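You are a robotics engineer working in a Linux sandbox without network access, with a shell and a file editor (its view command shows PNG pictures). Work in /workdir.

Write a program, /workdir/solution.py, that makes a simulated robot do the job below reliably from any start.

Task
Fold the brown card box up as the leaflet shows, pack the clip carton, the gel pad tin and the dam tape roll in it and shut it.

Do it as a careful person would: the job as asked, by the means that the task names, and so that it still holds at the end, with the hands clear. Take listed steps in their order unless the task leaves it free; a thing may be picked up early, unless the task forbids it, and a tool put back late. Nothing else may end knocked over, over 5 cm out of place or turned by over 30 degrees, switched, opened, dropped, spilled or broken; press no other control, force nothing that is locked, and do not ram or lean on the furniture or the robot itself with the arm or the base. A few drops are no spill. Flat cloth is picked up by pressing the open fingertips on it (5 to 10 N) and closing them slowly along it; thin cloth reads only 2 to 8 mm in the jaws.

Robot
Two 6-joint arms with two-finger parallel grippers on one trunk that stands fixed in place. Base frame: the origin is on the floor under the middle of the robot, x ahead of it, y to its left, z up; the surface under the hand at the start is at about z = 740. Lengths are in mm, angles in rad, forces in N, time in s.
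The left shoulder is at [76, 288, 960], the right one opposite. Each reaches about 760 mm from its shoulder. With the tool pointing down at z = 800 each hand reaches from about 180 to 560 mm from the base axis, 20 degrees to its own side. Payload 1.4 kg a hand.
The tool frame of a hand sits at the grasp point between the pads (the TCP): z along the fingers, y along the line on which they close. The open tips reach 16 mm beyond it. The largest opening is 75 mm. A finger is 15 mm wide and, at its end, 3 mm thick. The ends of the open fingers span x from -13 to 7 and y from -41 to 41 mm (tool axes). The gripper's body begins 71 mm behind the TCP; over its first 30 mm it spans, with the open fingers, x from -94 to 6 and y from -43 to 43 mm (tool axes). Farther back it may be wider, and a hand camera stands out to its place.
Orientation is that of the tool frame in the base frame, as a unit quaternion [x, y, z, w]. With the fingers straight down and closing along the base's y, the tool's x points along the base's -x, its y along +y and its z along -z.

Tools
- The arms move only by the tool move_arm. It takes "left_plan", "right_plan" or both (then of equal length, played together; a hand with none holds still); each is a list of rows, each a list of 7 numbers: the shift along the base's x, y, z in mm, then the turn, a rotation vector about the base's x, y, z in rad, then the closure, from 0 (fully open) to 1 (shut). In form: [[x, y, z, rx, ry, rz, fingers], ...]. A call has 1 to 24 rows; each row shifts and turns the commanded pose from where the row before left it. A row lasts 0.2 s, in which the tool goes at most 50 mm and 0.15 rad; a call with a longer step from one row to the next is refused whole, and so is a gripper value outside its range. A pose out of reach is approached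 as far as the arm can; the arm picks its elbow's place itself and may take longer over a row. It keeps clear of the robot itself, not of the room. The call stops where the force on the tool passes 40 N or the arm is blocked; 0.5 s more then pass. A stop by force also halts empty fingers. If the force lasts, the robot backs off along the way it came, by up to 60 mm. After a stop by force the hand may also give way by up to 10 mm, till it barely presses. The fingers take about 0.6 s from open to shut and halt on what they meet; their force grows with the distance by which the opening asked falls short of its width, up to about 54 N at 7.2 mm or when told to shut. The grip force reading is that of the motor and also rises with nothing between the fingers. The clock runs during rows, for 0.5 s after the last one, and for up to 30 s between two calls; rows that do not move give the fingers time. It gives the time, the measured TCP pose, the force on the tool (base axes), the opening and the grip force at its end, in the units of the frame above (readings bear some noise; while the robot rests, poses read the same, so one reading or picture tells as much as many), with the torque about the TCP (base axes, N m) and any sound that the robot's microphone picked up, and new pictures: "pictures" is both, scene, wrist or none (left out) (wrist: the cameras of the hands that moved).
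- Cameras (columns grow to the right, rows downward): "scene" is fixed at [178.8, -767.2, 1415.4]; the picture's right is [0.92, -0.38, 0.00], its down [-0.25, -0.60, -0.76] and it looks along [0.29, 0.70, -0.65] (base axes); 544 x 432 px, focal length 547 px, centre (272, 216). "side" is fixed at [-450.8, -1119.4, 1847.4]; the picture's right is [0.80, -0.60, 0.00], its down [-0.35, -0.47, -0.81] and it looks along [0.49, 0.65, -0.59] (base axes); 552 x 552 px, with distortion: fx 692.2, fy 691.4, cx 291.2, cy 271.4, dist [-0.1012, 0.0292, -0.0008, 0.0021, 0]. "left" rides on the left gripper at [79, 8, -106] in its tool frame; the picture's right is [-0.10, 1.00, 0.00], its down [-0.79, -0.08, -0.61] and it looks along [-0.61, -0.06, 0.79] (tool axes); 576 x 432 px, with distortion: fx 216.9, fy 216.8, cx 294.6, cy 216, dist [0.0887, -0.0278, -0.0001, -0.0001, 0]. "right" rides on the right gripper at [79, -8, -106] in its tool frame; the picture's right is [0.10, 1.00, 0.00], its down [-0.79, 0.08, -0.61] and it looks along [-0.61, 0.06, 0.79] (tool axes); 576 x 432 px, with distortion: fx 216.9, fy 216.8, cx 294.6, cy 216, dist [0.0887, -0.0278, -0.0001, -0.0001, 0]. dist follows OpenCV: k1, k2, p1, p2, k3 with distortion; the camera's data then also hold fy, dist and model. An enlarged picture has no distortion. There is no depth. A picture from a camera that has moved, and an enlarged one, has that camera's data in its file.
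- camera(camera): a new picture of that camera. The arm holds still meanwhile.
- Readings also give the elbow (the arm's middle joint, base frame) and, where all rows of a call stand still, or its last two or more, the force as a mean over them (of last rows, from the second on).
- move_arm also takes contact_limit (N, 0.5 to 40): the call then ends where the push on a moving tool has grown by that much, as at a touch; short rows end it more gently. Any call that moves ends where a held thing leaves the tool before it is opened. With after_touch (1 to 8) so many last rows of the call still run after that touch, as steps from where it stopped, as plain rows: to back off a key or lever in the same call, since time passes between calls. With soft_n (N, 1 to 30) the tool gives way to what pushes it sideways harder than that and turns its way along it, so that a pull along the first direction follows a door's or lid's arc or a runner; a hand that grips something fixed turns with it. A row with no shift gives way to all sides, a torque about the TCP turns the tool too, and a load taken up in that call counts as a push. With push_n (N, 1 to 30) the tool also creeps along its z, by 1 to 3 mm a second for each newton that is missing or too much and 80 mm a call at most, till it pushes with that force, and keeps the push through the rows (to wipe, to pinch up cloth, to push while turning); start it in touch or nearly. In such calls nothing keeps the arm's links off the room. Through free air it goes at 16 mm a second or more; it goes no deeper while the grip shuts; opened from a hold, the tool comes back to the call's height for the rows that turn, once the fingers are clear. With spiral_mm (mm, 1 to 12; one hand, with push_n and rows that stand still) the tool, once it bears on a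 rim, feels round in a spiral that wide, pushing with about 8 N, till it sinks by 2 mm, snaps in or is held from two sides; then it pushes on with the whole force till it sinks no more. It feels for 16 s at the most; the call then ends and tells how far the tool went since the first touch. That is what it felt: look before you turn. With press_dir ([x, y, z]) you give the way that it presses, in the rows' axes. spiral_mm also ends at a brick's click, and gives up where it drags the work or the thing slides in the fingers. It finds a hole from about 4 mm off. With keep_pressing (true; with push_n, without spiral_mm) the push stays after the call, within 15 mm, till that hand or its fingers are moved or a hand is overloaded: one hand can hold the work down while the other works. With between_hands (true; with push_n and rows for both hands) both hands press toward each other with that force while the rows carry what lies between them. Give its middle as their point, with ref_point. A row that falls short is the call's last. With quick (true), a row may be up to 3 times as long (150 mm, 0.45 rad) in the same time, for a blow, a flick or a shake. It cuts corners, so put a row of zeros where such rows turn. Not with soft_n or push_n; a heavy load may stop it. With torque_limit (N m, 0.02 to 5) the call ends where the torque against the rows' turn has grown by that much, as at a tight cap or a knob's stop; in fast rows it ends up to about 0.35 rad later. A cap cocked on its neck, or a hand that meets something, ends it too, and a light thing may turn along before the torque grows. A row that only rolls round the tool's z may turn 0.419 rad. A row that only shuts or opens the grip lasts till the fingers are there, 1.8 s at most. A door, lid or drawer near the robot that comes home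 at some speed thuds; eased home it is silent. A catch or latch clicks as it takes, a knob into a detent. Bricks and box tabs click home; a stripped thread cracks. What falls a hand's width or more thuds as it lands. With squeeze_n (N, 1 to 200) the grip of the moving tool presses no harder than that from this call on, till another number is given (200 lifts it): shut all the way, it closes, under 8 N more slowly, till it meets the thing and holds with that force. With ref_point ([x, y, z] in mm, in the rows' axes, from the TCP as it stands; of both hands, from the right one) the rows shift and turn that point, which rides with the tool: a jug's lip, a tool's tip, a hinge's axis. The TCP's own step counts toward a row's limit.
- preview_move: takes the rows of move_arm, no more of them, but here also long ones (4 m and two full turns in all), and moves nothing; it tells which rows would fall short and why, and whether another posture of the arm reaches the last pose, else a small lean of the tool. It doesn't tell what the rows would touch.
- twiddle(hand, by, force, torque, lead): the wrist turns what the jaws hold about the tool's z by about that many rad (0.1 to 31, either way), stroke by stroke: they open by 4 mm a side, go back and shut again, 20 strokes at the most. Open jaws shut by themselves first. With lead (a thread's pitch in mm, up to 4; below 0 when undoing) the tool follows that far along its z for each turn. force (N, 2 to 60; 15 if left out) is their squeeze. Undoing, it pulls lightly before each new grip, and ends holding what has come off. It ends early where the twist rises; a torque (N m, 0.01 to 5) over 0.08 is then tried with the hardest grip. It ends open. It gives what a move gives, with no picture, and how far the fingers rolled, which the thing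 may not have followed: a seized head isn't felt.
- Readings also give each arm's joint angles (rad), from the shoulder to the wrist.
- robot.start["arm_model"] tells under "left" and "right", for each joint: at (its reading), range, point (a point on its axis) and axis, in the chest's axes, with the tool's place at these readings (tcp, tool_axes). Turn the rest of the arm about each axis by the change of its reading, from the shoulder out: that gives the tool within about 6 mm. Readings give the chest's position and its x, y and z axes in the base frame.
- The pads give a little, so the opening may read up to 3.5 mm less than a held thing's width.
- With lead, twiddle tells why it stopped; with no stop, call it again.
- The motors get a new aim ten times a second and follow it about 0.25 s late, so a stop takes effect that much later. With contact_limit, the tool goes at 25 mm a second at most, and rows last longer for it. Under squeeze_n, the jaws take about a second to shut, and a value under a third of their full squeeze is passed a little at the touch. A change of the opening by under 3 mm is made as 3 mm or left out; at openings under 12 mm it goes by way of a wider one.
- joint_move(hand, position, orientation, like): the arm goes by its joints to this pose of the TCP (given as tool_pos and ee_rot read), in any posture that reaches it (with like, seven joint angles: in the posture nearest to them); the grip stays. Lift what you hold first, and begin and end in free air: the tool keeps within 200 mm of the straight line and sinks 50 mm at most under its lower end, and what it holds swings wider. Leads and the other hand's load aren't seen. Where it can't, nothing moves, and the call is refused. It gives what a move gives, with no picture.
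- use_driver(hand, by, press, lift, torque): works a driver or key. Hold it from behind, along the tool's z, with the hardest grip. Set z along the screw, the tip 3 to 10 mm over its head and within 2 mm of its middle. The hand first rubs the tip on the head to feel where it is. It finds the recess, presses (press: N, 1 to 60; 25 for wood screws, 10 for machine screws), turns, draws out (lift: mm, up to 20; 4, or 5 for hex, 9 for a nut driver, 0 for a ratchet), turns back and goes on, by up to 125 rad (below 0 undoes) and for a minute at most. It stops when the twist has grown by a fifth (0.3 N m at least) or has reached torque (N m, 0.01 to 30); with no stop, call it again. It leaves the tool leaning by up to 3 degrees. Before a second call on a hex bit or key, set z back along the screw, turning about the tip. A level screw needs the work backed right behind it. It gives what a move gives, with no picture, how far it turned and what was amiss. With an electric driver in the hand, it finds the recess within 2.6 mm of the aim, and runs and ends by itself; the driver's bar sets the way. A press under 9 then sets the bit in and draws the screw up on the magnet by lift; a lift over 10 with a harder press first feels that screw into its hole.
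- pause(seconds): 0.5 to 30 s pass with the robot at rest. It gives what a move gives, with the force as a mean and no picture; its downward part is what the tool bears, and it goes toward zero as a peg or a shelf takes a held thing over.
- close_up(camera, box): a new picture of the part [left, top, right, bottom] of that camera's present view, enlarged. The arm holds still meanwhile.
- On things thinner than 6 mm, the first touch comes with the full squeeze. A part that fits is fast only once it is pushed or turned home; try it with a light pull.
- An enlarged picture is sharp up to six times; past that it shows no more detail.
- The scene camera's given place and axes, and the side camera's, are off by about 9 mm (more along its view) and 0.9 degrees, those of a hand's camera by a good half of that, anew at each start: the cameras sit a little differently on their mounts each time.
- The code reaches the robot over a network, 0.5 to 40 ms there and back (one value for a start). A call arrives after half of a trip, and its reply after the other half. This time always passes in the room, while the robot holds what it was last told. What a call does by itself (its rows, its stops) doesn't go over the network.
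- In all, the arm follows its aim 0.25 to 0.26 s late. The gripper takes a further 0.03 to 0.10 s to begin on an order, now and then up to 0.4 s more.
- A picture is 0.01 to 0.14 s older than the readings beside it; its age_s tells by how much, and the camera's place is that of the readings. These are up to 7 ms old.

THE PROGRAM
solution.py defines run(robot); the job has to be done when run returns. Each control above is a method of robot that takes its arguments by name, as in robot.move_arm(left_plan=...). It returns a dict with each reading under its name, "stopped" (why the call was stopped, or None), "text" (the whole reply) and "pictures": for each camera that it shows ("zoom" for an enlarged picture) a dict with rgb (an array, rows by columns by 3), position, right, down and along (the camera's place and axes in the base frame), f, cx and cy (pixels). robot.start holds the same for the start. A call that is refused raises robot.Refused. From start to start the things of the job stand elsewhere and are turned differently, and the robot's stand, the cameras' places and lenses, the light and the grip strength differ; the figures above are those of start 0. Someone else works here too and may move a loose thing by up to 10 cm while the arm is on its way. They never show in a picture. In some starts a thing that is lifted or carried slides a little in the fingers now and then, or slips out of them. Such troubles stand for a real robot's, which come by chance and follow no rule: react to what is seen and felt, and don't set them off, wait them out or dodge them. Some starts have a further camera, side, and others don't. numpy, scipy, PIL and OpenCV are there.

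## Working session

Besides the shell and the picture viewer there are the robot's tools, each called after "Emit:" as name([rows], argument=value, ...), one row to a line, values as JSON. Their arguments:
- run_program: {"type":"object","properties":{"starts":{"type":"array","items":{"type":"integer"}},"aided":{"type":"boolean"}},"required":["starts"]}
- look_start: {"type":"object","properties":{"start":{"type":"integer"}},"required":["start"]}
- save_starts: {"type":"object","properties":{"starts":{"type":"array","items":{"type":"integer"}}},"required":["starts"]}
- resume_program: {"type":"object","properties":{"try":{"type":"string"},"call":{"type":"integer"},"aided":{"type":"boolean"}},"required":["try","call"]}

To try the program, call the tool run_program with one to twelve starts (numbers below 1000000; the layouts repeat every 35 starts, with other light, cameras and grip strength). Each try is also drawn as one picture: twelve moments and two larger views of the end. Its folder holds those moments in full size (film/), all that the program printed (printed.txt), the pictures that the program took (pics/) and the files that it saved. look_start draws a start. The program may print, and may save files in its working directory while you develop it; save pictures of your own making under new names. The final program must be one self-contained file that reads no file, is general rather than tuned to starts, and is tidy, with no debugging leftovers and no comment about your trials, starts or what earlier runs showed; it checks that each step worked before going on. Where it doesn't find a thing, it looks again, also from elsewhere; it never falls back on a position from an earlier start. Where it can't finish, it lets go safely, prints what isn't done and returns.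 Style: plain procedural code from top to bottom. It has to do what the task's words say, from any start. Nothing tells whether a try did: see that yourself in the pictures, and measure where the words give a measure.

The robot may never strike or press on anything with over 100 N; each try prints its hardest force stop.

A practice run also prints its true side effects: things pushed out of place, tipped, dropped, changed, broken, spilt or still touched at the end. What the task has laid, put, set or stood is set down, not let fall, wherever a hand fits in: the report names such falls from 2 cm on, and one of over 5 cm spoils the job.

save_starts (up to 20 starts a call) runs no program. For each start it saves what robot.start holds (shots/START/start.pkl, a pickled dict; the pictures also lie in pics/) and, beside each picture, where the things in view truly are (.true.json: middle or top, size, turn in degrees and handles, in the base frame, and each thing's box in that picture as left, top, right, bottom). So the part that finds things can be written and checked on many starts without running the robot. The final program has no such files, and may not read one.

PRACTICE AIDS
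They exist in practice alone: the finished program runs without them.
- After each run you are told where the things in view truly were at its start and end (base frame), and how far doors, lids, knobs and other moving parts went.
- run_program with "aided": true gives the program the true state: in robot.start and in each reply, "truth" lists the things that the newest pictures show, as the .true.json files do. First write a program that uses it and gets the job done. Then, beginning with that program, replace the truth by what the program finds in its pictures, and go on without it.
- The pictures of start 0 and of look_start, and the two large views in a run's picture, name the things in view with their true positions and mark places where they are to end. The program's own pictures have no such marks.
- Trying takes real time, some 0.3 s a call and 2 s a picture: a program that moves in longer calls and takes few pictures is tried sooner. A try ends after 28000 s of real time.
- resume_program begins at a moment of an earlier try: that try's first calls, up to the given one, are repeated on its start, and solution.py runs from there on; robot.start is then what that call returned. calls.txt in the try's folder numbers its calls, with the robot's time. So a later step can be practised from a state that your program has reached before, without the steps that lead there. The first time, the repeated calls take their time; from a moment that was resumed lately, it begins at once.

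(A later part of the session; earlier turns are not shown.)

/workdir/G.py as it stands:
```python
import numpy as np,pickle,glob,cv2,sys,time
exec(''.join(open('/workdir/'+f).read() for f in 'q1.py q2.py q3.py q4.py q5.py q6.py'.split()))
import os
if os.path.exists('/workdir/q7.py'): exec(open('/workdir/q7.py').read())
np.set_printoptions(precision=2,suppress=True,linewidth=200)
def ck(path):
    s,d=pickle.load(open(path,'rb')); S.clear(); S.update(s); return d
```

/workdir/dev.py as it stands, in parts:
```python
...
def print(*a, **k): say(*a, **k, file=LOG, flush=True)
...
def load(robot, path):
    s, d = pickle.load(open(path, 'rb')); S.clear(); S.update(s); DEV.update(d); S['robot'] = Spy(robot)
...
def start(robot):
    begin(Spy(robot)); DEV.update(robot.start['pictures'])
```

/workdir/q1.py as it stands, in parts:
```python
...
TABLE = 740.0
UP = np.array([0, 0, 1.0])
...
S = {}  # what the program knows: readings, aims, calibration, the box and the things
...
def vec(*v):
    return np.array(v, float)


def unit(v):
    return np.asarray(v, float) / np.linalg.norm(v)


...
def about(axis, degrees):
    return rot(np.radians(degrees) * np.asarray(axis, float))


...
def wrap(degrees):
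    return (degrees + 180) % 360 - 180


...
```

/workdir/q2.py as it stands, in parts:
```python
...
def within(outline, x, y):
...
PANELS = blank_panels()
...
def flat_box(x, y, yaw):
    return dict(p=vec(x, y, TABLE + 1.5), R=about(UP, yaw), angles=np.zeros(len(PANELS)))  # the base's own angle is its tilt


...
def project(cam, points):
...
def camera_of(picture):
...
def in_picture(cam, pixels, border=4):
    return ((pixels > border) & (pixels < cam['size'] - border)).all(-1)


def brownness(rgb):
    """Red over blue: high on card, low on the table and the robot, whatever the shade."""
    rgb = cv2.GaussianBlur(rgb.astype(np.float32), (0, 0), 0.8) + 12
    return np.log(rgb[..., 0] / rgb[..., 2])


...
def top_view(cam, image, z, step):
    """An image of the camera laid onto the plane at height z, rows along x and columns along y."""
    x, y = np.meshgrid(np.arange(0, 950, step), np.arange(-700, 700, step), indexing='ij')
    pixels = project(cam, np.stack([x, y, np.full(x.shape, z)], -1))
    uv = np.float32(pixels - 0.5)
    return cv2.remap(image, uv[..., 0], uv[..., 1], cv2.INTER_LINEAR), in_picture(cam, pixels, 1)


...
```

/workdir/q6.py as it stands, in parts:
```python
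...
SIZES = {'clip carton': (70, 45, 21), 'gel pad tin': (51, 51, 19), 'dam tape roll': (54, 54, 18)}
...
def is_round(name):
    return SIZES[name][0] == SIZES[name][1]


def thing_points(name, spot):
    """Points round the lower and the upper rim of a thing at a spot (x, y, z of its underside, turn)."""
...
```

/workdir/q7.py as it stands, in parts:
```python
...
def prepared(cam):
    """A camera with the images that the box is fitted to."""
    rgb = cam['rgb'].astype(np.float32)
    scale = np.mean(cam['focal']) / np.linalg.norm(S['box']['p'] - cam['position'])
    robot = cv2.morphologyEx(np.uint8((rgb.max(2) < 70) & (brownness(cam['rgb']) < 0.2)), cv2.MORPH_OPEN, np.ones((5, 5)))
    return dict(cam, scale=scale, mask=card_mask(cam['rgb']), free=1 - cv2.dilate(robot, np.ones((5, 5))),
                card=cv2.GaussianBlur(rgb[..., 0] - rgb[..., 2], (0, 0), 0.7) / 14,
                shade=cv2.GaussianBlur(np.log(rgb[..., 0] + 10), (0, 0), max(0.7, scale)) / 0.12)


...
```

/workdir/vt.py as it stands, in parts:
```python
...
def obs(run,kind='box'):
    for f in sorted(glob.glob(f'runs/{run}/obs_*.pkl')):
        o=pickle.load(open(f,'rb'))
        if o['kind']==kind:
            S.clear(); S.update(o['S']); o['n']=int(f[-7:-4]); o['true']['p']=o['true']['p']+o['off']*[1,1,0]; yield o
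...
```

View /workdir/pics/s.png

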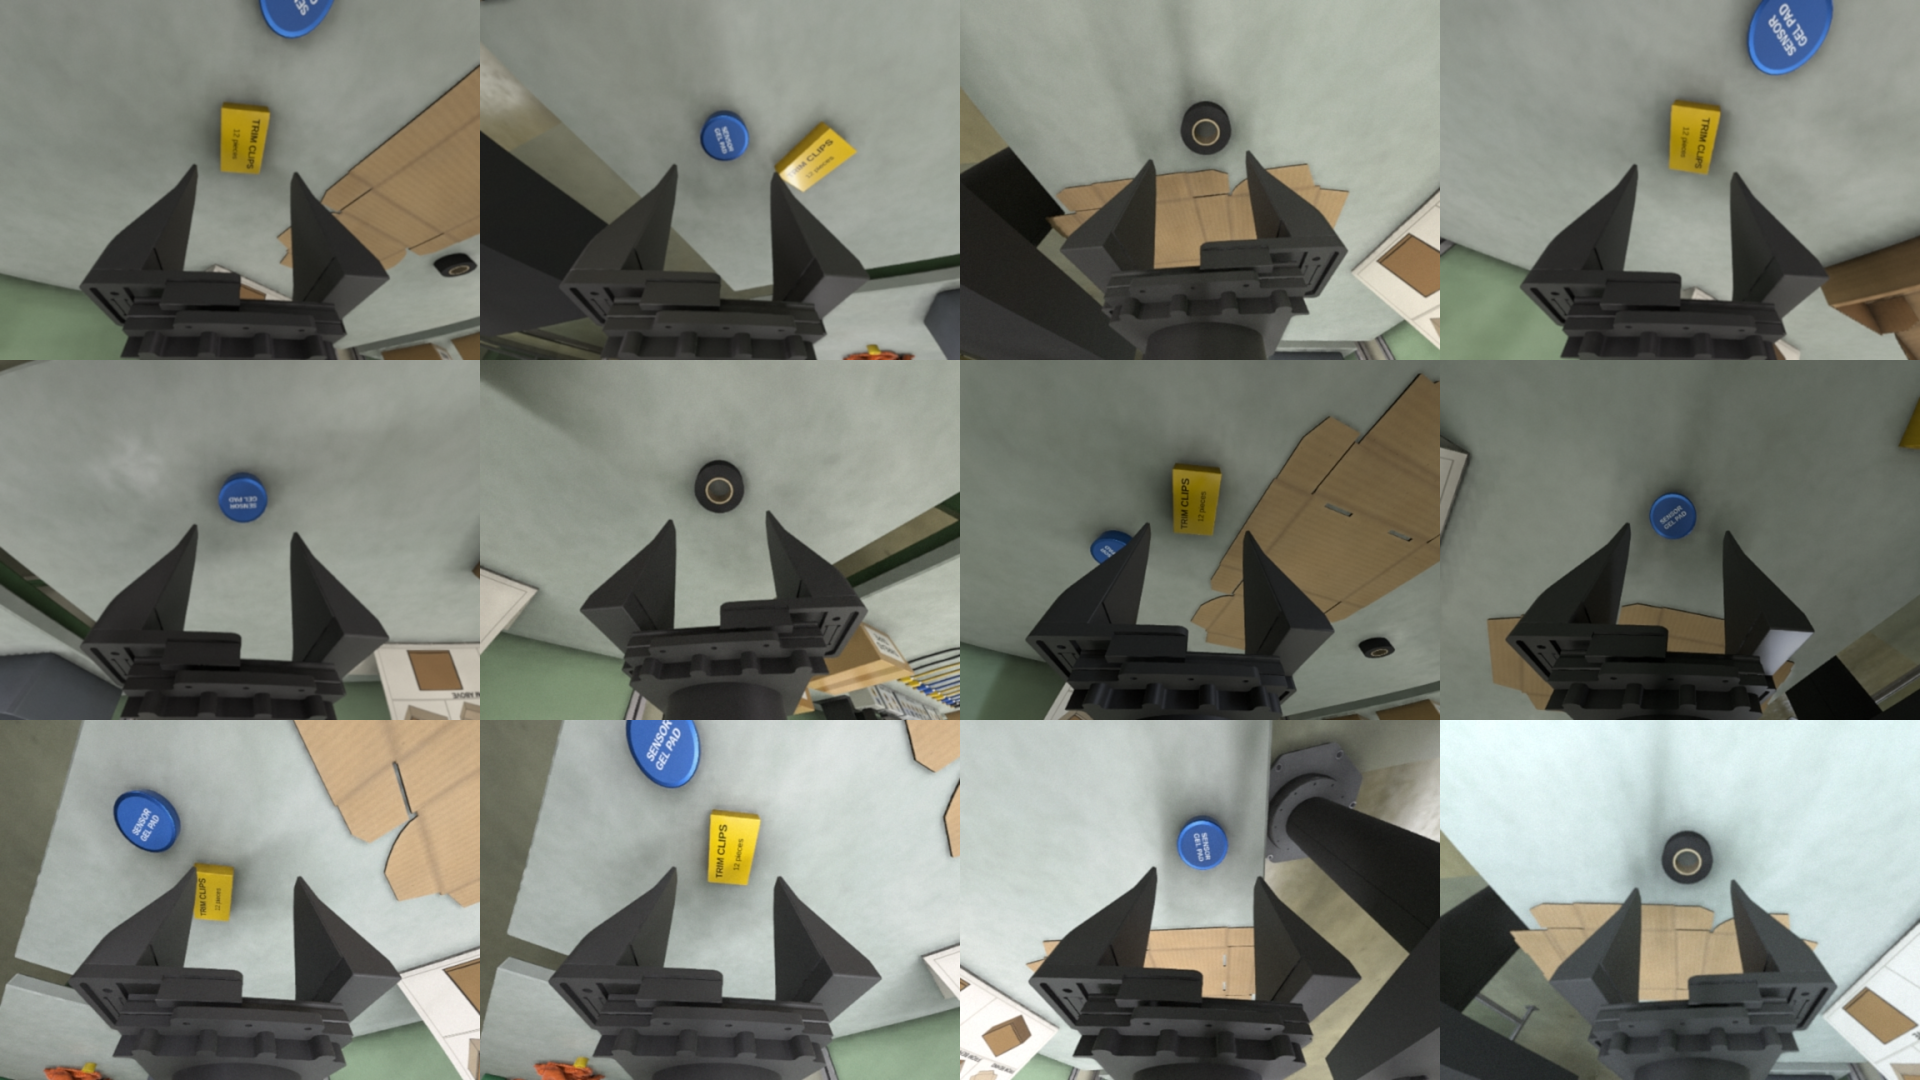

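View /workdir/pics/s1.png

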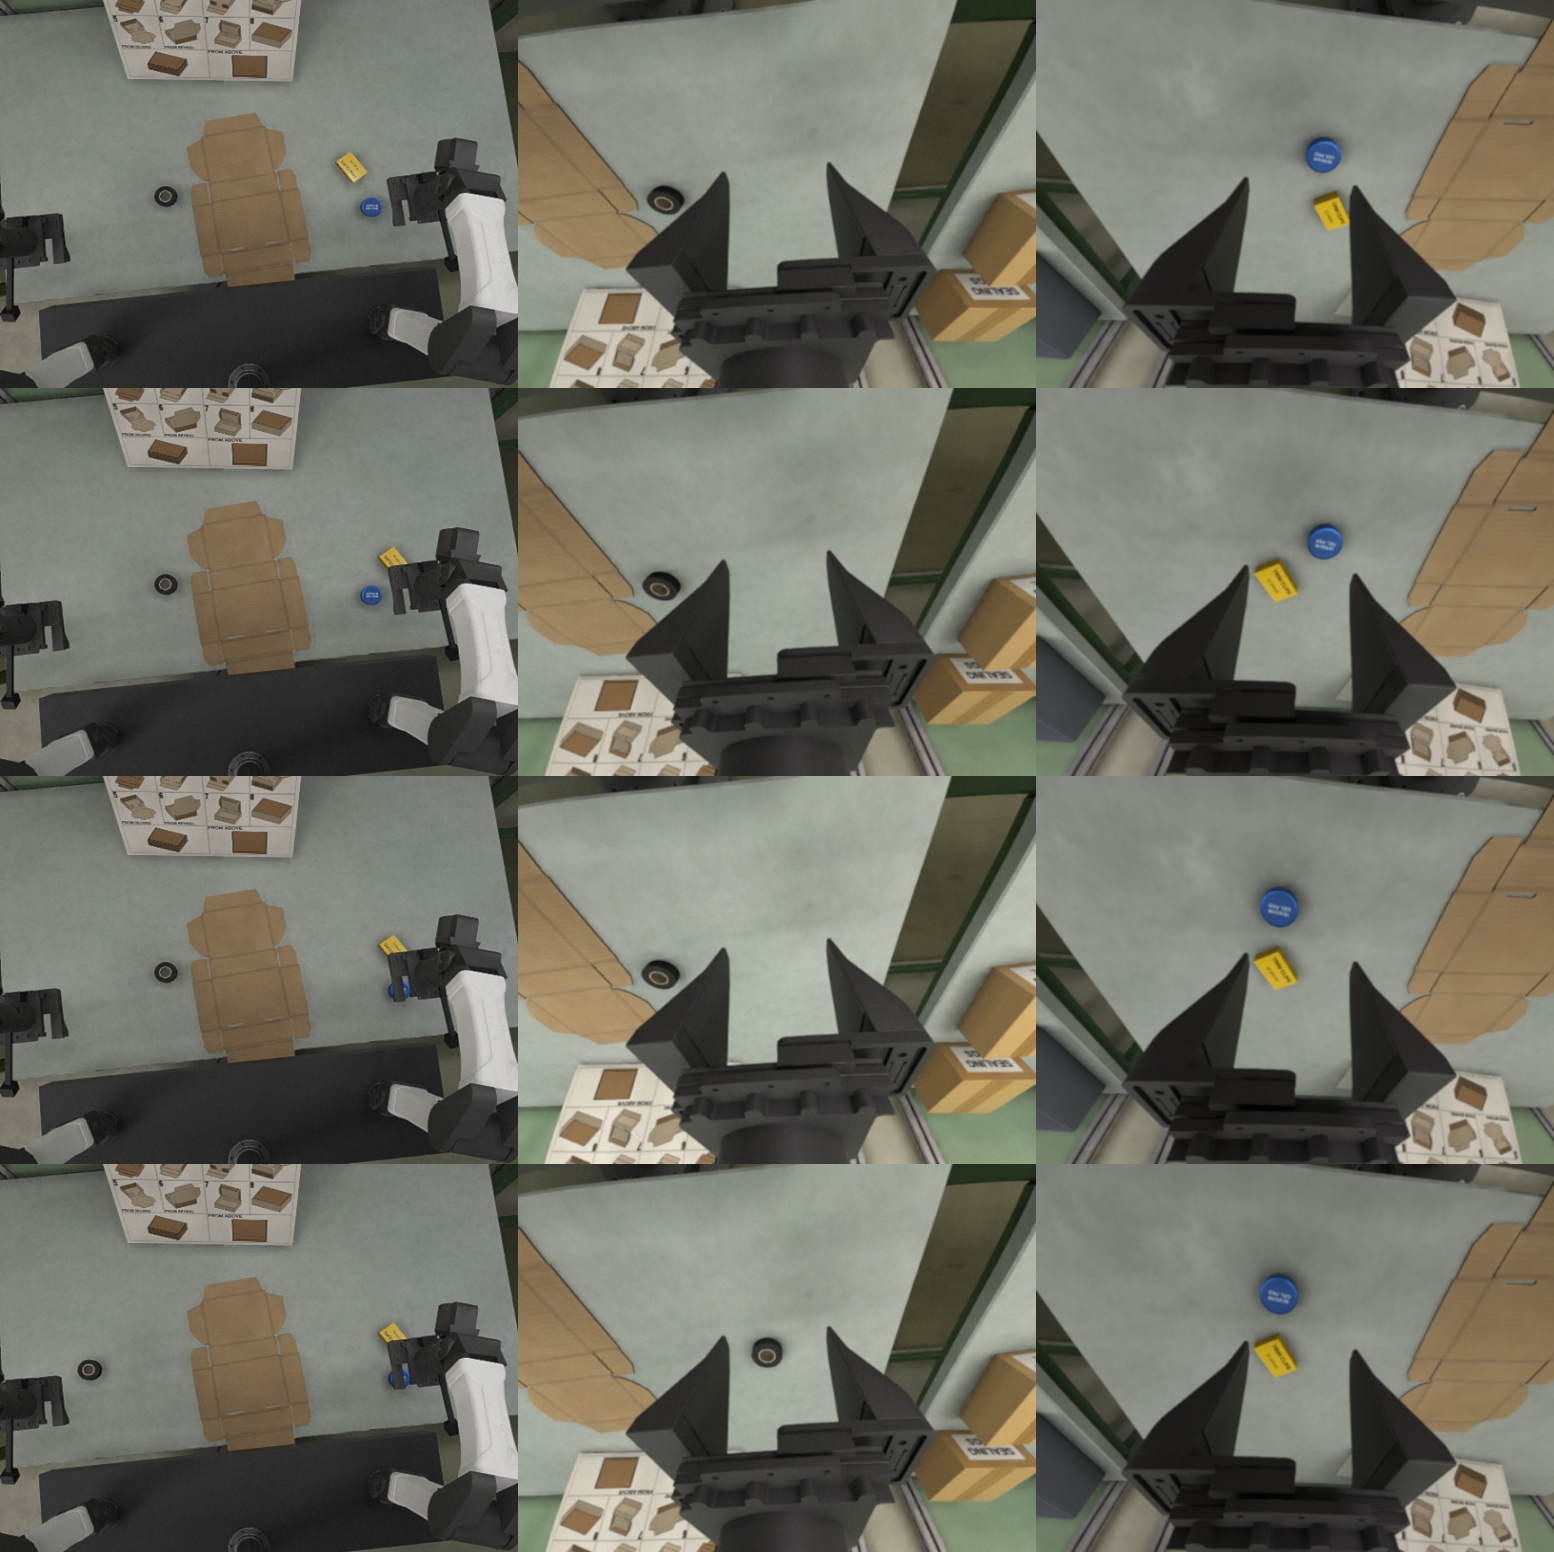

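```bash
cd /workdir && cat > q8.py <<'E'


# ---------------------------------------------------------------- seeing the things

def thing_mask(name, rgb):
    """1 where a picture has the thing's colour: the carton is yellow, the tin blue, the tape black."""
    smooth = cv2.GaussianBlur(rgb.astype(np.float32), (0, 0), 0.6)
    (red, green, blue), top = np.moveaxis(smooth, 2, 0), smooth.max(2)
    if name == 'clip carton':
        return np.float32(np.minimum(red, green) - blue - 1.2 * np.abs(red - green) > 0.15 * (top + 15))
    if name == 'gel pad tin':
        return np.float32(blue - red > 0.28 * (top + 15))
    return np.float32((top < 0.5 * np.percentile(top, 70)) & (np.abs(brownness(rgb)) < 0.25))


def search_thing(name, cam, mask):
    """The best match (up to 1) for a thing on the table in one picture, and its spot."""
    (length, width, height), step, half = SIZES[name], 2, 26
    image, seen = top_view(cam, mask, TABLE + height * (1 if name == 'dam tape roll' else 0.5), step)
    image, best = np.pad(image * seen, half), (-1, None)
    x, y = np.meshgrid(*[np.arange(-half, half + 1) * step] * 2, indexing='ij')
    for turn in [0] if is_round(name) else range(0, 180, 15):
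        u, v = about(UP, -turn)[:2, :2] @ [x.ravel(), y.ravel()]
        beyond = (np.hypot(u, v) - width / 2 if is_round(name) else np.maximum(np.abs(u) - length / 2, np.abs(v) - width / 2)).reshape(x.shape)
        parts = [(beyond < -2, 1), ((beyond > 5) & (beyond < 14), -1)]
        if name == 'dam tape roll':
            parts = [((beyond < -2) & (beyond > -11), 1), ((beyond > 4) & (beyond < 14), -0.8), ((beyond < -13) & (beyond > -18), -0.6)]
        score = cv2.matchTemplate(image, np.float32(sum(weight * part / part.sum() for part, weight in parts)), cv2.TM_CCORR)
        score[:int(S['edge'] / step)], score[350:], score[:, :50], score[:, -50:] = -1, -1, -1, -1
        i, j = np.unravel_index(score.argmax(), score.shape)
        best = max(best, (score[i, j], vec(i * step, j * step - 700, TABLE, turn)), key=lambda option: option[0])
    return best


def fit_thing(name, cam, mask, spot):
    """Shift and turn a thing until its outline in the picture holds as much of its colour, and as little else, as can be."""
    def cover(spot):
        shape = np.zeros(patch.shape, np.uint8)
        cv2.fillConvexPoly(shape, cv2.convexHull(np.int32((project(cam, thing_points(name, spot)) - low) * 64 - 8)), 1, shift=4)
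        return (patch * shape).sum()

    pixels = project(cam, thing_points(name, spot))
    low, high = (np.int32(np.clip(corner, 0, cam['size'])) for corner in (pixels.min(0) - 20, pixels.max(0) + 20))
    patch = cv2.resize(mask[low[1]:high[1], low[0]:high[0]], None, fx=4, fy=4) - 0.5
    for size in (4, 2, 2, 1, 1, 0.5):
        for step in np.eye(4)[[0, 1] if is_round(name) else [0, 1, 3]]:
            spot = max((spot + step * size * k for k in (0, -1, 1)), key=cover)
    return spot


def spot_thing(name, cams):
    """The best match for a thing in any of the pictures, and its spot."""
    masks = [thing_mask(name, cam['rgb']) for cam in cams]
    (match, spot), cam, mask = max(((search_thing(name, cam, mask), cam, mask) for cam, mask in zip(cams, masks)), key=lambda option: option[0][0])
    return match, fit_thing(name, cam, mask, spot) if match > 0.2 else None
E
sed -i "s#^if os.path.exists.*#exec(open('/workdir/q7.py').read()+open('/workdir/q8.py').read())#" G.py
cat > vi.py <<'E'
exec(open('vt.py').read().split("if __name__")[0])
import json
EDGES=dict(zip(range(23),[176,180,176,212,324,310,284,290,300,220,164,244,172,212,316,188,184,220,140,232,232,290,188]))
def show(name,cam,t):
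    m,s=spot_thing(name,[cam])
    if s is None: return f'{m:5.2f}             '
    return f"{m:5.2f} {s[0]-t[0]:4.0f}{s[1]-t[1]:4.0f}{0 if is_round(name) else wrap(2*(s[3]-t[3]))/2:4.0f}" if np.linalg.norm(s[:2]-t[:2])<40 else f'{m:5.2f} !!{s[0]:4.0f}{s[1]:5.0f} '
if sys.argv[1]=='shots':
  for n in range(23):
    st=pickle.load(open(f'shots/{n}/start.pkl','rb')); T={}
    for f in glob.glob(f'shots/{n}/pics/*.true.json'):
        for t in json.load(open(f))['things']: T[t['name']]=t
    S['edge']=EDGES[n]
    print(f'{n:2}',' || '.join('|'.join(show(k,camera_of(st['pictures'][c]),[*T[k]['centre'],T[k]['yaw']]) for c in ('scene','left','right')) for k in SIZES))
else:
  for run in sys.argv[1].split(','):
    for kind in ('things','thing'):
      for o in obs(run,kind):
        t=time.time()
        print(run,o['n'],' || '.join('|'.join(show(k,c,o['things'][k]+[*o['off'],0]) for c in o['wide']) for k in ([o['name']] if kind=='thing' else SIZES)),round(time.time()-t,1))
E
python vi.py 064_start12,072_start12,064_start8,063_start4; python vi.py shots
```

```text
064_start12 1  0.93    0  -2   0| 0.65 !! 384  600 | 0.82    0  -1   3 ||  0.99   -1  -2   0| 0.00             | 0.97    0  -1   0 ||  0.87    2   0   0| 0.70   -0  -1   0| 0.20              2.1
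064_start12 4  0.83   10   4  66| 0.62 !! 386  602 | 0.83    2  -1   1 ||  0.99   -1  -2   0| 0.00             | 0.95    1   0   0 ||  0.86    2   1   0| 0.77   -1   1   0| 0.19              2.2
064_start12 7  0.80   11   4  71| 0.61 !! 386  602 | 0.83    2  -1   2 ||  0.36    2 -23   0| 0.00             | 0.95    1  -1   0 ||  0.86    2   1   0| 0.78   -1   0   0| 0.22 !! 176 -256  2.1
064_start12 10  0.80   11   5  75| 0.61 !! 388  602 | 0.84    2  -0   0 ||  0.35    2 -23   0| 0.00             | 0.94    1  -1   0 ||  0.86    2   1   0| 0.85    1  -1   0| 0.22 !! 176 -254  1.9
064_start12 2  0.96    0   1  -0 0.4
064_start12 5  0.90   -1   1   0 0.2
064_start12 8  0.86    1  -1   0 0.2
072_start12 33  0.81   11   5  68| 0.61 !! 386  602 | 0.84    2  -1   1 ||  0.35   -1  -4   0| 0.00             | 0.95    1  -2   0 ||  0.87    1   1   0| 0.84    2  -1   0| 0.21 !! 176 -256  2.1
072_start12 36  0.73   11  -2 -21| 0.70 !! 421  -78 | 0.81    7  13  -0 ||  0.36    2 -23   0| 0.00             | 0.94    2  -1   0 ||  0.87    1   1   0| 0.85    2  -0   0| 0.21 !! 308  -94  2.0
072_start12 37  0.72    9  -0  10| 0.67 !! 417  -78 | 0.81    7  20  -7 ||  0.36   -2 -21   0| 0.00             | 0.95    1  -1   0 ||  0.87    1   1   0| 0.85    2  -0   0| 0.19              1.7
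072_start12 40  0.71   14  -0  13| 0.74 !! 422  -78 | 0.84    9  24  -9 ||  0.98    1   0   0| 0.75   11  -7   0| 0.77    3   7   0 ||  0.87    1   1   0| 0.85    2  -0   0| 0.24 !! 368  -18  2.0
072_start12 41  0.72    9  -0  12| 0.73 !! 422  -78 | 0.84    8  19  -6 ||  0.98    1   1   0| 0.75   11  -7   0| 0.78    4   7   0 ||  0.87    1   1   0| 0.86    2  -0   0| 0.26 !! 370  -18  2.1
072_start12 44  0.72    9  -2  13| 0.69 !! 422  -80 | 0.84    8  18  -7 ||  0.98    1   0   0| 0.72   11  -9   0| 0.90    5   9   0 ||  0.93   -0   1   0| 0.23 !! 185  590 | 0.49    8  15   0 2.1
072_start12 34  0.97    0  -0   1 0.3
072_start12 38  0.89   -0  -3   0 0.2
072_start12 42  0.87    3  -1   0 0.2
064_start8 1  0.63    1  -2   0| 0.79    7   7 -90| 0.80    5   1  -2 ||  0.95    2  -1   0| 0.77    3  -9   0| 0.00              ||  0.85    0   1   0| 0.78    0  -3   0| 0.26 !! 400 -598  2.0
064_start8 4  0.86    5  -2   4| 0.26 !! 210  496 | 0.75    3  -1   2 ||  0.95    2  -1   0| 0.77   -1  -3   0| 0.00              ||  0.85    0   1   0| 0.79   -0  -1   0| 0.24 !! 398 -598  2.2
064_start8 7  0.87    6  -2   2| 0.25 !! 210  481 | 0.74    2  -1   1 ||  0.95    2  -1   0| 0.00             | 0.87    5  -0   0 ||  0.85    0   1   0| 0.79    0  -1   0| 0.24 !! 399 -596  2.0
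064_start8 2  0.95    0  -1   0 0.5
064_start8 5  0.87    1   1   0 0.2
063_start4 1  0.55   18  -7 -75| 0.50   -6  12   4| 0.39   -3  15 -62 ||  0.93    3  -3   0| 0.00             | 0.91    6  -2   0 ||  0.78   -1   1   0| 0.15             | 0.25 !! 526  212  1.8
063_start4 5  0.36    6  -1   0| 0.00             | 0.83    8  -4   0 ||  0.93    3  -3   0| 0.00             | 0.89    5  -2   0 ||  0.78   -1   1   0| 0.14             | 0.24 !! 530  212  1.6
063_start4 8  0.36    5  -1  -0| 0.01             | 0.83    8  -4   0 ||  0.96    5  -2   0| 0.00             | 0.85    9  -3   0 ||  0.79   -1   1   0| 0.14             | 0.27  -19 -28   0 1.8
063_start4 11  0.36    5  -1   1| 0.00             | 0.82    8  -4   0 ||  0.97    5  -2   0| 0.00             | 0.84    9  -4   0 ||  0.76   -2   0   0| 0.66    0  -1   0| 0.25 !! 434 -602  2.0
063_start4 2  0.87    6   3  -1 0.6
063_start4 3  0.96    5  -1   0 0.3
063_start4 6  0.91    5  -0   0 0.1
063_start4 9  0.67    0  -2   0 0.2
 0  0.63    0 -14  -4| 0.92   -2   5  -1| 0.56   10  -3  75 ||  0.88    2  -2   0| 0.77   -7   8   0| 0.96   -5   6   0 ||  0.51    1  -1   0| 0.84   -0   2   0| 0.17             
 1  0.81    8   1   0| 0.04             | 0.98  -10  -0  -0 ||  0.96    7   7   0| 0.00             | 0.00              ||  0.82    0  -6   0| 0.76    7   4   0| 0.73    0   9   0
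 2  0.94    2  13   1| 0.76   18 -14   0| 0.98   -7   6   0 ||  0.86    5  16   0| 0.84   19 -14   0| 0.88   -6   1   0 ||  0.43    3  22   0| 0.87   -3 -29   0| 0.14             
 3  0.99   35  -8  -1| 0.53 !! 396 -314 | 0.70   12 -14  88 ||  0.91 !! 496 -140 | 0.76   27 -25   0| 0.02              ||  0.34 !! 462  512 | 0.85    8 -16   0| 0.25 !! 390  480 
 4  0.52   13 -16 -76| 0.80 !! 522 -212 | 0.76  -16  -3   1 ||  0.93   -1  -5   0| 0.74 !! 434 -264 | 0.96  -12   2   0 ||  0.73    0  -1   0| 0.16             | 0.17             
 5  0.96   10  12  -1| 0.72 !! 608 -138 | 0.55 !! 442 -606  ||  0.94   10  12   0| 0.96  -22  18   0| 0.77   -7   3   0 ||  0.78    6  11   0| 0.72  -26  -6   0| 0.15             
 6  1.00    2  -3   0| 0.68 !! 436 -356 | 0.93  -11  -3  -5 ||  0.87    5  -6   0| 0.76   15 -32   0| 1.00   -1  -5   0 ||  0.78    4 -18   0| 0.17             | 0.48 !! 498  246 
 7  0.99    6 -10   1| 0.75  -18   8   1| 0.92  -10 -21  -4 ||  0.89    5 -11   0| 0.74  -16   8   0| 0.92   -8 -13   0 ||  0.38 !! 452   -8 | 0.84   -6  -4   0| 0.61 !! 488  300 
 8  0.37    6 -11  -2| 0.73  -26 -14  -8| 0.72   14 -22 -89 ||  0.95    2  -6   0| 0.78  -26 -20   0| 0.84   28 -20   0 ||  0.29 !! 512  -84 | 0.22   15  -6   0| 0.70   20 -18   0
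 9  0.92   -4  16   3| 0.88 !! 365 -322 | 0.68  -18 -10  -6 ||  0.95   -2  17   0| 0.71 !! 567 -306 | 0.99  -16 -22   0 ||  0.93   -4  23   0| 0.75   13 -16   0| 0.14             
10  0.92   -6  -6  -2| 0.45    0  30  12| 0.99   22   8   4 ||  0.92   -6  -7   0| 0.94    2  23   0| 0.98   22  18   0 ||  0.27 !! 445  132 | 0.85   -1  11   0| 0.55  -18  32   0
11  0.99   14  -4   0| 0.68   -0 -38 -86| 0.93  -12 -29  80 ||  0.99   16  -3   0| 0.76   -8 -33   0| 0.96   -4 -12   0 ||  0.33 !! 482 -100 | 0.88   10 -12   0| 0.24   21 -12   0
12  0.68   11  15  68| 0.76  -34   8  -0| 0.85   12  12   4 ||  0.00             | 0.84  -28   5   0| 0.97   12   3   0 ||  0.88   -9   9   0| 0.42  -10 -12   0| 0.66  -18  17   0
13  0.58 !! 296 -207 | 0.65 !! 372 -214 | 0.91   20  -6   2 ||  1.00  -20  14   0| 0.77 !! 557 -184 | 0.24 !! 562 -191  ||  0.36 !! 396   34 | 0.58  -10   9   0| 0.65   -1   4   0
14  0.59    4 -15  50| 0.72  -22  22  78| 0.88    8  -5  71 ||  0.92   -9  -5   0| 0.93  -12  12   0| 0.76   20 -17   0 ||  0.74  -15  -8   0| 0.55    0   1   0| 0.30 !! 314  -52 
15  1.00    0  -3   0| 0.02             | 0.32   28 -10 -74 ||  0.75    2  -5   0| 0.03             | 0.93    0  -8   0 ||  0.65   -2  -6   0| 0.13             | 0.13             
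16  0.48 !! 298 -591 | 0.00             | 0.95    8   8  -2 ||  0.91   20   0   0| 0.21  -11 -14   0| 0.95   10   8   0 ||  0.22 !! 378 -152 | 0.74   -2 -12   0| 0.64   24  26   0
17  0.00             | 0.70  -14  -8 -86| 0.96   -4   8   2 ||  0.96   -8  -6   0| 0.79   -2 -12   0| 0.98   -8   6   0 ||  0.26 !! 587 -285 | 0.84    8  -3   0| 0.16             
18  1.00  -19  17   1| 0.69    8  -6 -72| 0.97   -6  -0   2 ||  0.01             | 0.78   16 -18   0| 0.98    1   2   0 ||  0.68  -16  21   0| 0.88   -8 -11   0| 0.12             
19  0.08             | 0.03             | 0.51  -12  10   4 ||  0.53    1  12   0| 0.80  -16  -0   0| 0.92  -10   8   0 ||  0.86   16  15   0| 0.76    5   2   0| 0.16             
20  0.95    6  13   1| 0.66  -22 -24 -12| 1.00   10  10   0 ||  0.69    7  16   0| 0.76 !! 484 -522 | 0.84   12  10   0 ||  0.89    2  12   0| 0.49   15 -36   0| 0.34   24  28   0
21  0.30 !! 434  572 | 0.70   34 -10  16| 0.94   -4  -2   1 ||  0.94    2 -10   0| 0.74 !! 497 -426 | 0.71   -0  -1   0 ||  0.82    8 -12   0| 0.66  -17   2   0| 0.70  -14 -22   0
22  0.95    6  16   0| 0.75   23  -6  -6| 0.93   -2 -11   2 ||  0.53    5  30   0| 0.76   32 -10   0| 0.92    5  -4   0 ||  0.50    1  22   0| 0.81    6   1   0| 0.69  -23 -22   0
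```

```bash
cd /workdir && cat > /tmp/a.py <<'E'
exec(open('vt.py').read().split("if __name__")[0])
import json
tiles=[]
def tile(cam,p,name):
    px=project(cam,p); r=cam['focal'][0]/np.linalg.norm(cam['position']-p)*80; f=96/r
    M=np.array([[f,0,96-px[0]*f],[0,f,96-px[1]*f]])
    im=cv2.warpAffine(cam['rgb'][...,::-1],M,(192,192),flags=cv2.INTER_CUBIC); m=cv2.warpAffine(thing_mask(name,cam['rgb']),M,(192,192))
    cv2.drawContours(im,cv2.findContours(np.uint8(m>.5),cv2.RETR_LIST,cv2.CHAIN_APPROX_NONE)[0],-1,(0,0,255),1)
    cv2.putText(im,str(cam['rgb'][int(np.clip(px[1],0,431)),int(np.clip(px[0],0,543))]),(2,14),0,.45,(255,255,255)); tiles.append(im)
for run,ns in (('072_start12',(36,44)),('063_start4',(1,5)),('064_start8',(1,))):
  for o in obs(run,'things'):
    if o['n'] in ns:
        for c in o['wide'][::2]: tile(c,o['things']['clip carton'][:3]+o['off']+[0,0,20],'clip carton')
for n in range(23):
    st=pickle.load(open(f'shots/{n}/start.pkl','rb')); T={}
    for f in glob.glob(f'shots/{n}/pics/*.true.json'):
        for t in json.load(open(f))['things']: T[t['name']]=t
    tile(camera_of(st['pictures']['scene']),np.array(T['clip carton']['centre']),'clip carton')
    tile(camera_of(st['pictures']['right']),np.array(T['clip carton']['centre']),'clip carton')
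tiles+=[tiles[0]*0]*(-len(tiles)%10)
cv2.imwrite('pics/s.png',np.vstack([np.hstack(tiles[i:i+10]) for i in range(0,len(tiles),10)]))
E
python /tmp/a.py
```

```text
(no output)
```

View /workdir/pics/s.png

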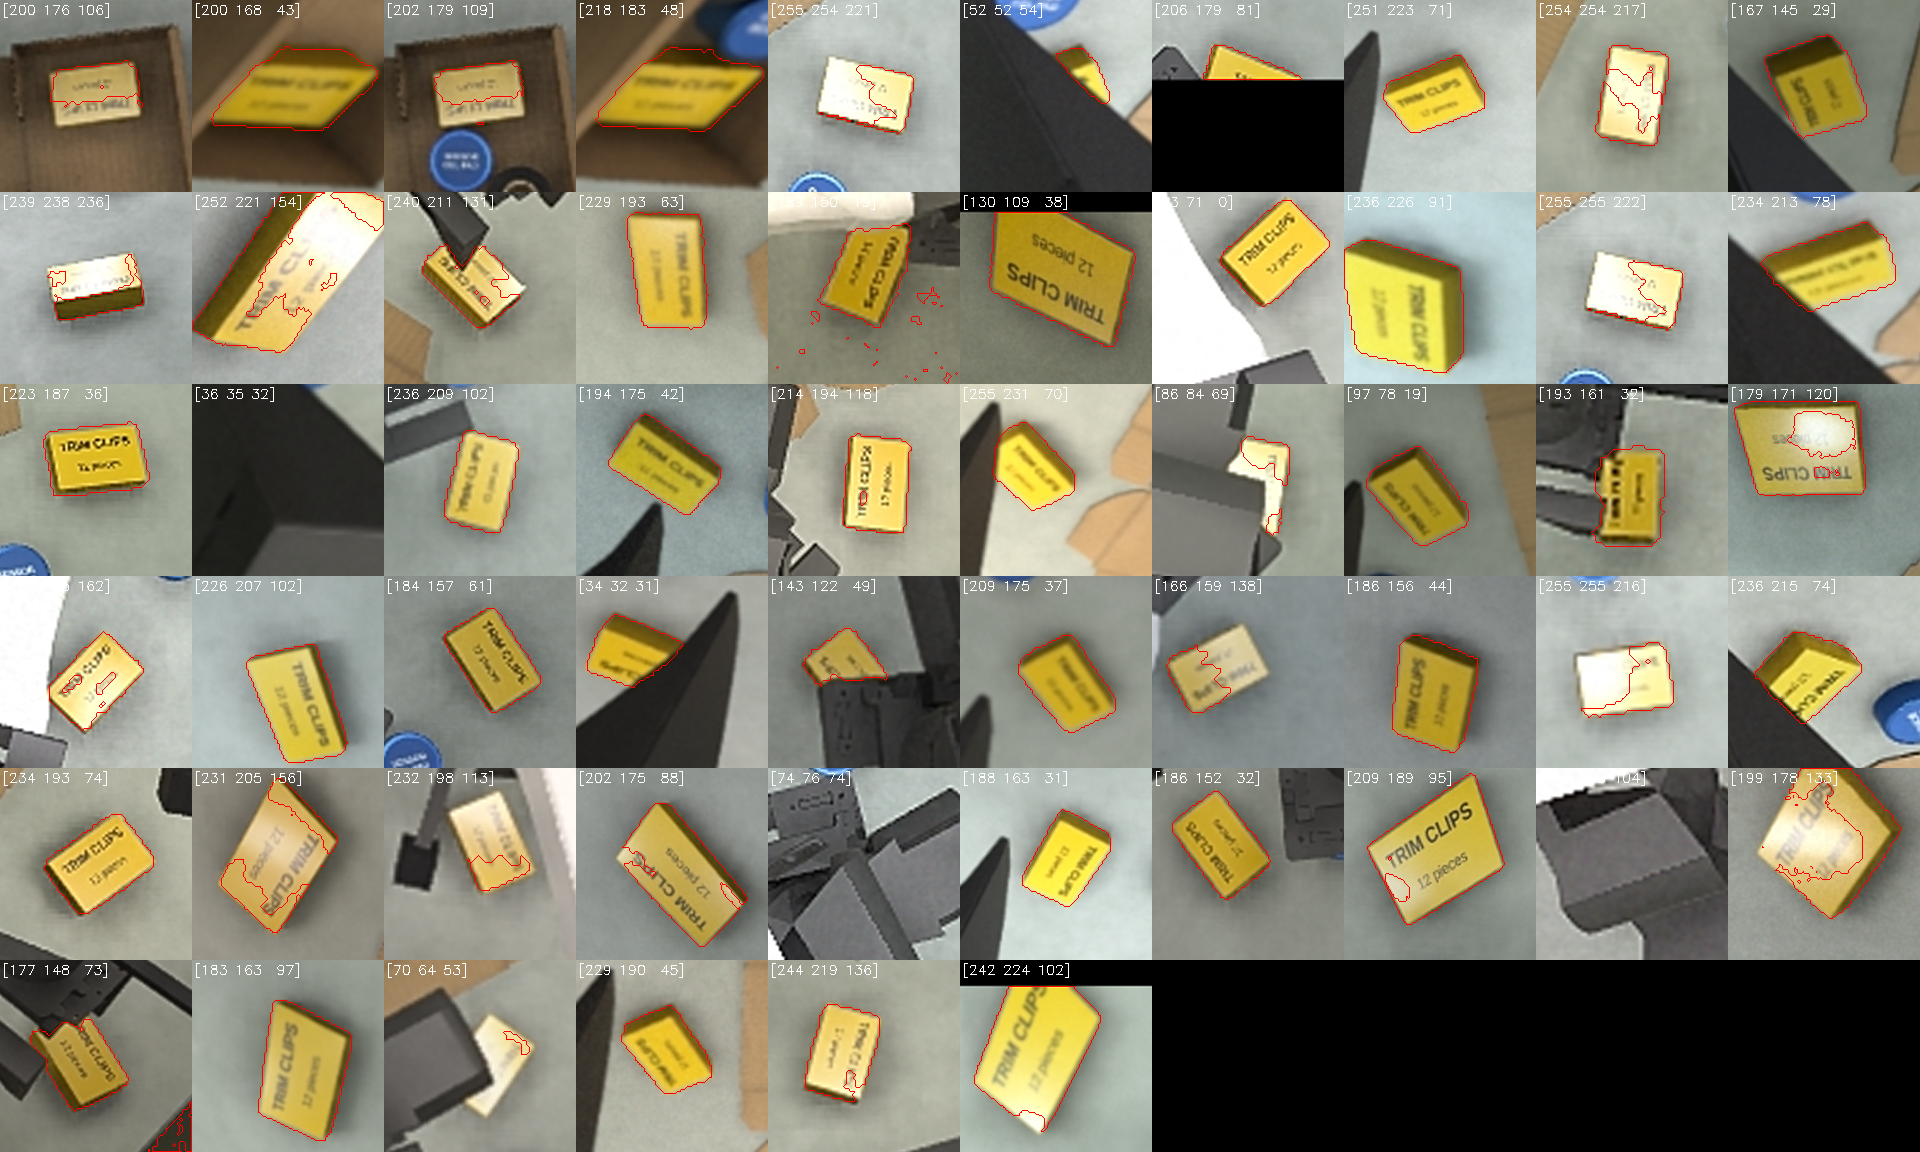

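```bash
cd /workdir && python - <<'E'
s=open('q8.py').read()
s=s.replace('''        return np.float32(np.minimum(red, green) - blue - 1.2 * np.abs(red - green) > 0.15 * (top + 15))
''','''        yellow = np.uint8(np.minimum(red, green) - blue - 1.2 * np.abs(red - green) > 0.17 * (top + 15))
        gain = smooth / np.median(smooth[top > np.percentile(top, 40)], 0)
        glare = (green > 235) | (gain[..., 1] > 1.1) & (gain[..., 0] - gain[..., 2] > 0.12) & (green > 0.83 * red)
        return np.float32(cv2.morphologyEx(yellow | glare & cv2.dilate(yellow, np.ones((61, 61))), cv2.MORPH_CLOSE, np.ones((3, 3))))
''').replace("the carton is yellow, the tin blue, the tape black.","the carton is yellow, or pale where it glares, the tin blue, the tape black.")
a=s.index('def fit_thing(')
s=s[:a]+'''def fit_thing(name, cam, mask, spot):
    """Shift and turn a thing until its outline in the picture holds as much of its colour as can be. Gives that share, and its spot."""
    def outline(spot):
        hull = cv2.convexHull(np.int32((project(cam, thing_points(name, spot)) - low) * 64 - 8))
        return cv2.fillConvexPoly(np.zeros(patch.shape, np.uint8), hull, 1, shift=4)

    pixels = project(cam, thing_points(name, spot))
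    low, high = (np.int32(np.clip(corner, 0, cam['size'])) for corner in (pixels.min(0) - 30, pixels.max(0) + 30))
    patch = cv2.resize(mask[low[1]:high[1], low[0]:high[0]], None, fx=4, fy=4)
    for size in (4, 4, 2, 2, 1, 1, 0.5):
        for step in [[1, 0, 0, 0], [0, 1, 0, 0]] + [[0, 0, 0, 2]] * (not is_round(name)):
            spot = max((spot + np.multiply(step, size * k) for k in (0, -1, 1)), key=lambda spot: ((patch - 0.5) * outline(spot)).sum())
    return (patch * outline(spot)).sum() / max(outline(spot).sum(), 1) * in_picture(cam, pixels, 0).mean(), spot


def spot_thing(name, cam):
    """How surely (up to 1) a picture shows a thing, and its spot. A view from above counts for more than one from the side."""
    mask = thing_mask(name, cam['rgb'])
    match, spot = search_thing(name, cam, mask)
    if match < 0.3:
        return 0, spot
    spot[2] += 3 * within(PANELS['base'][3], *((spot[:3] - S['box']['p']) @ S['box']['R'])[:2])
    share, spot = fit_thing(name, cam, mask, spot)
    if DEBUG: print(round(match, 2), round(share, 2), round(unit(cam['position'] - spot[:3])[2], 2))
    return min(match + 0.15, share + (0.15 if name == 'dam tape roll' else 0)) - 0.3 * (1 - unit(cam['position'] - spot[:3])[2]), spot
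'''
open('q8.py','w').write(s)
s=open('vi.py').read()
s=s.replace("m,s=spot_thing(name,[cam])\n    if s is None","m,s=spot_thing(name,cam)\n    if m==0").replace("S['edge']=EDGES[n]","S['edge']=EDGES[n]; S['box']=flat_box(0,0,0)")
s=s.replace("for kind in ('things','thing'):","for kind in ('things','thing','box'):").replace("        t=time.time()\n","        t=time.time()\n        if kind=='box':\n            if 'carry' not in o['step'] and 'aside' not in o['step']: continue\n            o['wide']=o['close'][:1]+o['wide'][1:]\n")
open('vi.py','w').write(s)
E
python vi.py 064_start12,072_start12,064_start8,063_start4; python vi.py shots | cut -c1-62; python /tmp/a.py
```

```text
064_start12 1  0.95   -0  -2   0| 0.73 !! 376  600 | 0.91    1  -1   3 ||  0.92   -1  -2   0| 0.00             | 0.88    0  -1   0 ||  0.79    2   0   0| 0.75   -0  -1   0| 0.00              2.6
064_start12 4  0.63   11   2  64| 0.70 !! 380  602 | 0.93    2  -1   0 ||  0.92   -1  -2   0| 0.00             | 0.86    1   0   0 ||  0.80    2   1   0| 0.75   -1   1   0| 0.00              2.2
064_start12 7  0.61   12   6  69| 0.68 !! 382  602 | 0.93    2  -1   1 ||  0.29   -0 -13   0| 0.00             | 0.89    1  -1   0 ||  0.82    2   1   0| 0.76   -1   0   0| 0.00              1.9
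064_start12 10  0.61   11   9  71| 0.67 !! 382  603 | 0.93    2  -0   0 ||  0.27   -0 -13   0| 0.00             | 0.89    1  -1   0 ||  0.83    2   1   0| 0.79    1  -1   0| 0.00              2.3
064_start12 2  0.97    1   1   0 0.4
064_start12 5  0.85   -1   1   0 0.2
064_start12 8  0.95    1  -1   0 0.7
064_start12 3  0.00             | 0.30   32  23 -38| 0.00              ||  0.87   -1  -2   0| 0.73    1   0   0| 0.00              ||  0.94    2   1   0| 0.67    5   3   0| 0.85    1   1   0 2.1
064_start12 6  0.00             | 0.34   30  24 -37| 0.00              ||  0.00             | 0.00             | 0.00              ||  0.95    2   1   0| 0.69    2   6   0| 0.84    1   1   0 2.2
064_start12 9  0.00             | 0.28   23  27 -38| 0.00              ||  0.00             | 0.00             | 0.00              ||  0.00             | 0.00             | 0.00              1.9
072_start12 33  0.62   11   4  71| 0.69 !! 380  602 | 0.92    2  -1   0 ||  0.40   -1  -4   0| 0.00             | 0.89    1  -2   0 ||  0.84    1   1   0| 0.77    2  -1   0| 0.00              2.3
072_start12 36  0.90    2  -1  -2| 0.20 !! 423  -82 | 0.58    4  13  -2 ||  0.28    3 -13   0| 0.00             | 0.88    2  -1   0 ||  0.84    1   1   0| 0.78    2  -0   0| 0.00              1.9
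072_start12 37  0.89    2  -1  -2| 0.19 !! 422  -82 | 0.59    4  13  -3 ||  0.30    1 -11   0| 0.00             | 0.88    1  -1   0 ||  0.84    1   1   0| 0.78    2  -0   0| 0.00              2.4
072_start12 40  0.89    2  -0  -1| 0.20 !! 418  -82 | 0.57    5  13  -5 ||  0.97    1   0   0| 0.37   10  -3   0| 0.66    2   3   0 ||  0.83    1   1   0| 0.78    2  -0   0| 0.00              1.5
072_start12 41  0.89    3  -0  -1| 0.20 !! 418  -82 | 0.57    6  16  -9 ||  0.97    1   1   0| 0.35    9  -3   0| 0.66    2   3   0 ||  0.84    1   1   0| 0.78    2  -0   0| 0.00              1.3
072_start12 44  0.89    2  -0  -1| 0.17 !! 416  -84 | 0.58    6  17  -8 ||  0.98    0  -0   0| 0.31    7  -5   0| 0.55    3   5   0 ||  0.76   -1   1   0| 0.00             | 0.25   10  19   0 2.2
072_start12 34  0.97    0  -1   0 0.4
072_start12 38  0.84   -0  -3   0 0.2
072_start12 42  0.95    3  -1   0 0.2
072_start12 35  0.98    1   0  -1| 0.78    5   9  -1| 0.73    4  -8   0 ||  0.00             | 0.00             | 0.00              ||  0.00             | 0.00             | 0.00              2.0
072_start12 39  0.98    1   0  -1| 0.79    5  10  -2| 0.72    4  -9   0 ||  0.88    1   0   0| 0.73    2   6   0| 0.55    4 -10   0 ||  0.00             | 0.00             | 0.00              3.6
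072_start12 43  0.98    1   0   0| 0.79    3  11  -2| 0.73    5  -8   0 ||  0.88    0   0   0| 0.71    1   7   0| 0.58    4  -9   0 ||  0.83   -0   1   0| 0.41    2  17   0| 0.63    2   1   0 2.4
064_start8 1  0.97    2  -1  -1| 0.51    8   1 -85| 0.85    2  -1  -2 ||  0.90    2  -1   0| 0.67    2  -5   0| 0.00              ||  0.70    0   1   0| 0.75    0  -3   0| 0.00              2.3
064_start8 4  0.78    6  -2   2| 0.00             | 0.88    3  -1   1 ||  0.90    2  -1   0| 0.65   -3   0   0| 0.00              ||  0.70    0   1   0| 0.75   -0  -1   0| 0.00              2.5
064_start8 7  0.80    5  -2   2| 0.00             | 0.87    3  -1   1 ||  0.85    2  -1   0| 0.00             | 0.79    5  -0   0 ||  0.70    0   1   0| 0.76    0  -1   0| 0.00              1.5
064_start8 2  0.97    1  -1   0 0.8
064_start8 5  0.87    1   1   0 0.2
064_start8 3  0.00             | 0.31 !! 206  112 | 0.43 !! 208  106  ||  0.83    3  -1   0| 0.00             | 0.69    3  -2   0 ||  0.90   -0   1   0| 0.00             | 0.84   -0   2   0 1.9
064_start8 6  0.00             | 0.35 !! 206  118 | 0.46 !! 208  106  ||  0.00             | 0.00             | 0.00              ||  0.90   -0   1   0| 0.34   -1   0   0| 0.85   -0   2   0 2.2
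063_start4 1  0.96    3  -1   2| 0.32   -3   8   4| 0.13    2  24 -81 ||  0.91    3  -3   0| 0.00             | 0.83    6  -2   0 ||  0.87   -1   1   0| 0.00             | 0.00              2.1
063_start4 5  0.50    6  -2   1| 0.00             | 0.93    8  -4   0 ||  0.91    3  -3   0| 0.00             | 0.82    5  -2   0 ||  0.87   -1   1   0| 0.00             | 0.00              2.6
063_start4 8  0.49    6  -2   1| 0.00             | 0.93    8  -4   0 ||  0.92    5  -2   0| 0.00             | 0.81    9  -3   0 ||  0.87   -1   1   0| 0.00             | 0.00              2.8
063_start4 11  0.50    6  -2   1| 0.00             | 0.93    8  -4   1 ||  0.92    5  -2   0| 0.00             | 0.81    9  -4   0 ||  0.87   -2   0   0| 0.73    0  -1   0| 0.00              2.4
063_start4 2  0.90    5   2  -2 1.2
063_start4 3  0.98    6  -1   0 0.5
063_start4 6  0.89    5  -0   0 0.2
063_start4 9  0.80    0  -2   0 0.2
063_start4 4  0.00             | 0.00             | 0.00              ||  0.00             | 0.00             | 0.00              ||  0.91   -1   1   0| 0.00             | 0.65   -0   5   0 1.7
063_start4 7  0.00             | 0.00             | 0.00              ||  0.00             | 0.00             | 0.00              ||  0.88   -1   1   0| 0.00             | 0.66   -1   4   0 1.2
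063_start4 10  0.00             | 0.00             | 0.00              ||  0.00             | 0.00             | 0.00              ||  0.62   -2   1   0| 0.00             | 0.86   -3   4   0 1.4
 0  0.69    0   1 -58| 0.95   -2   5  -1| 0.83   -6  -5   0 ||
 1  0.77    8   2   2| 0.00             | 0.98  -10  -0  -1 ||
 2  0.91    2  14   1| 0.85   18 -14   1| 0.91   -8   5   0 ||
 3  0.97   35  -7  -1| 0.26 !! 394 -320 | 0.71   14 -16  73 ||
 4  0.95    0  -4   1| 0.83 !! 523 -216 | 0.79  -16  -3   1 ||
 5  0.98   10  12  -1| 0.42 !! 610 -138 | 0.57 !! 444 -612  ||
 6  0.99    2  -3   0| 0.71 !! 436 -346 | 0.93  -11  -2  -5 ||
 7  0.99    6 -10   1| 0.80  -17   8   0| 0.75   -9 -20  -7 ||
 8  0.45    4  -9  -3| 0.76  -26 -12  55| 0.82   20 -17  -1 ||
 9  0.95   -4  16   3| 0.77 !! 366 -328 | 0.96  -18 -11  -5 ||
10  0.93   -6  -6  -1| 0.58    4  20 -45| 0.97   23   8   4 ||
11  0.96   14  -4  -1| 0.72 !! 510 -286 | 0.57  -12 -29  80 ||
12  0.48    7  23  75| 0.79  -34   8   0| 0.95   12  11   4 ||
13  0.89  -15  18  -4| 0.69 !! 372 -217 | 0.95   20  -6   1 ||
14  0.89   -6  -5   1| 0.67  -18  19  59| 0.67    8  -8  63 ||
15  0.96    0  -2  -1| 0.00             | 0.79   -0  -5   0 ||
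16  0.86   20  -2   0| 0.00             | 0.93    8   8  -1 ||
17  0.00             | 0.69  -10 -12 -48| 0.92   -4   9   3 ||
18  0.99  -19  18   0| 0.85   12 -21   2| 1.00   -6  -2   1 ||
19  0.00             | 0.00             | 0.89  -12   8  -1 ||
20  0.82    7  13   0| 0.58  -26 -22  -6| 0.95   10  10   0 ||
21  0.00             | 0.73   34 -11  10| 0.87   -3  -2  -1 ||
22  0.96    6  16   0| 0.74   22  -9   1| 0.89   -2 -11   2 ||
```

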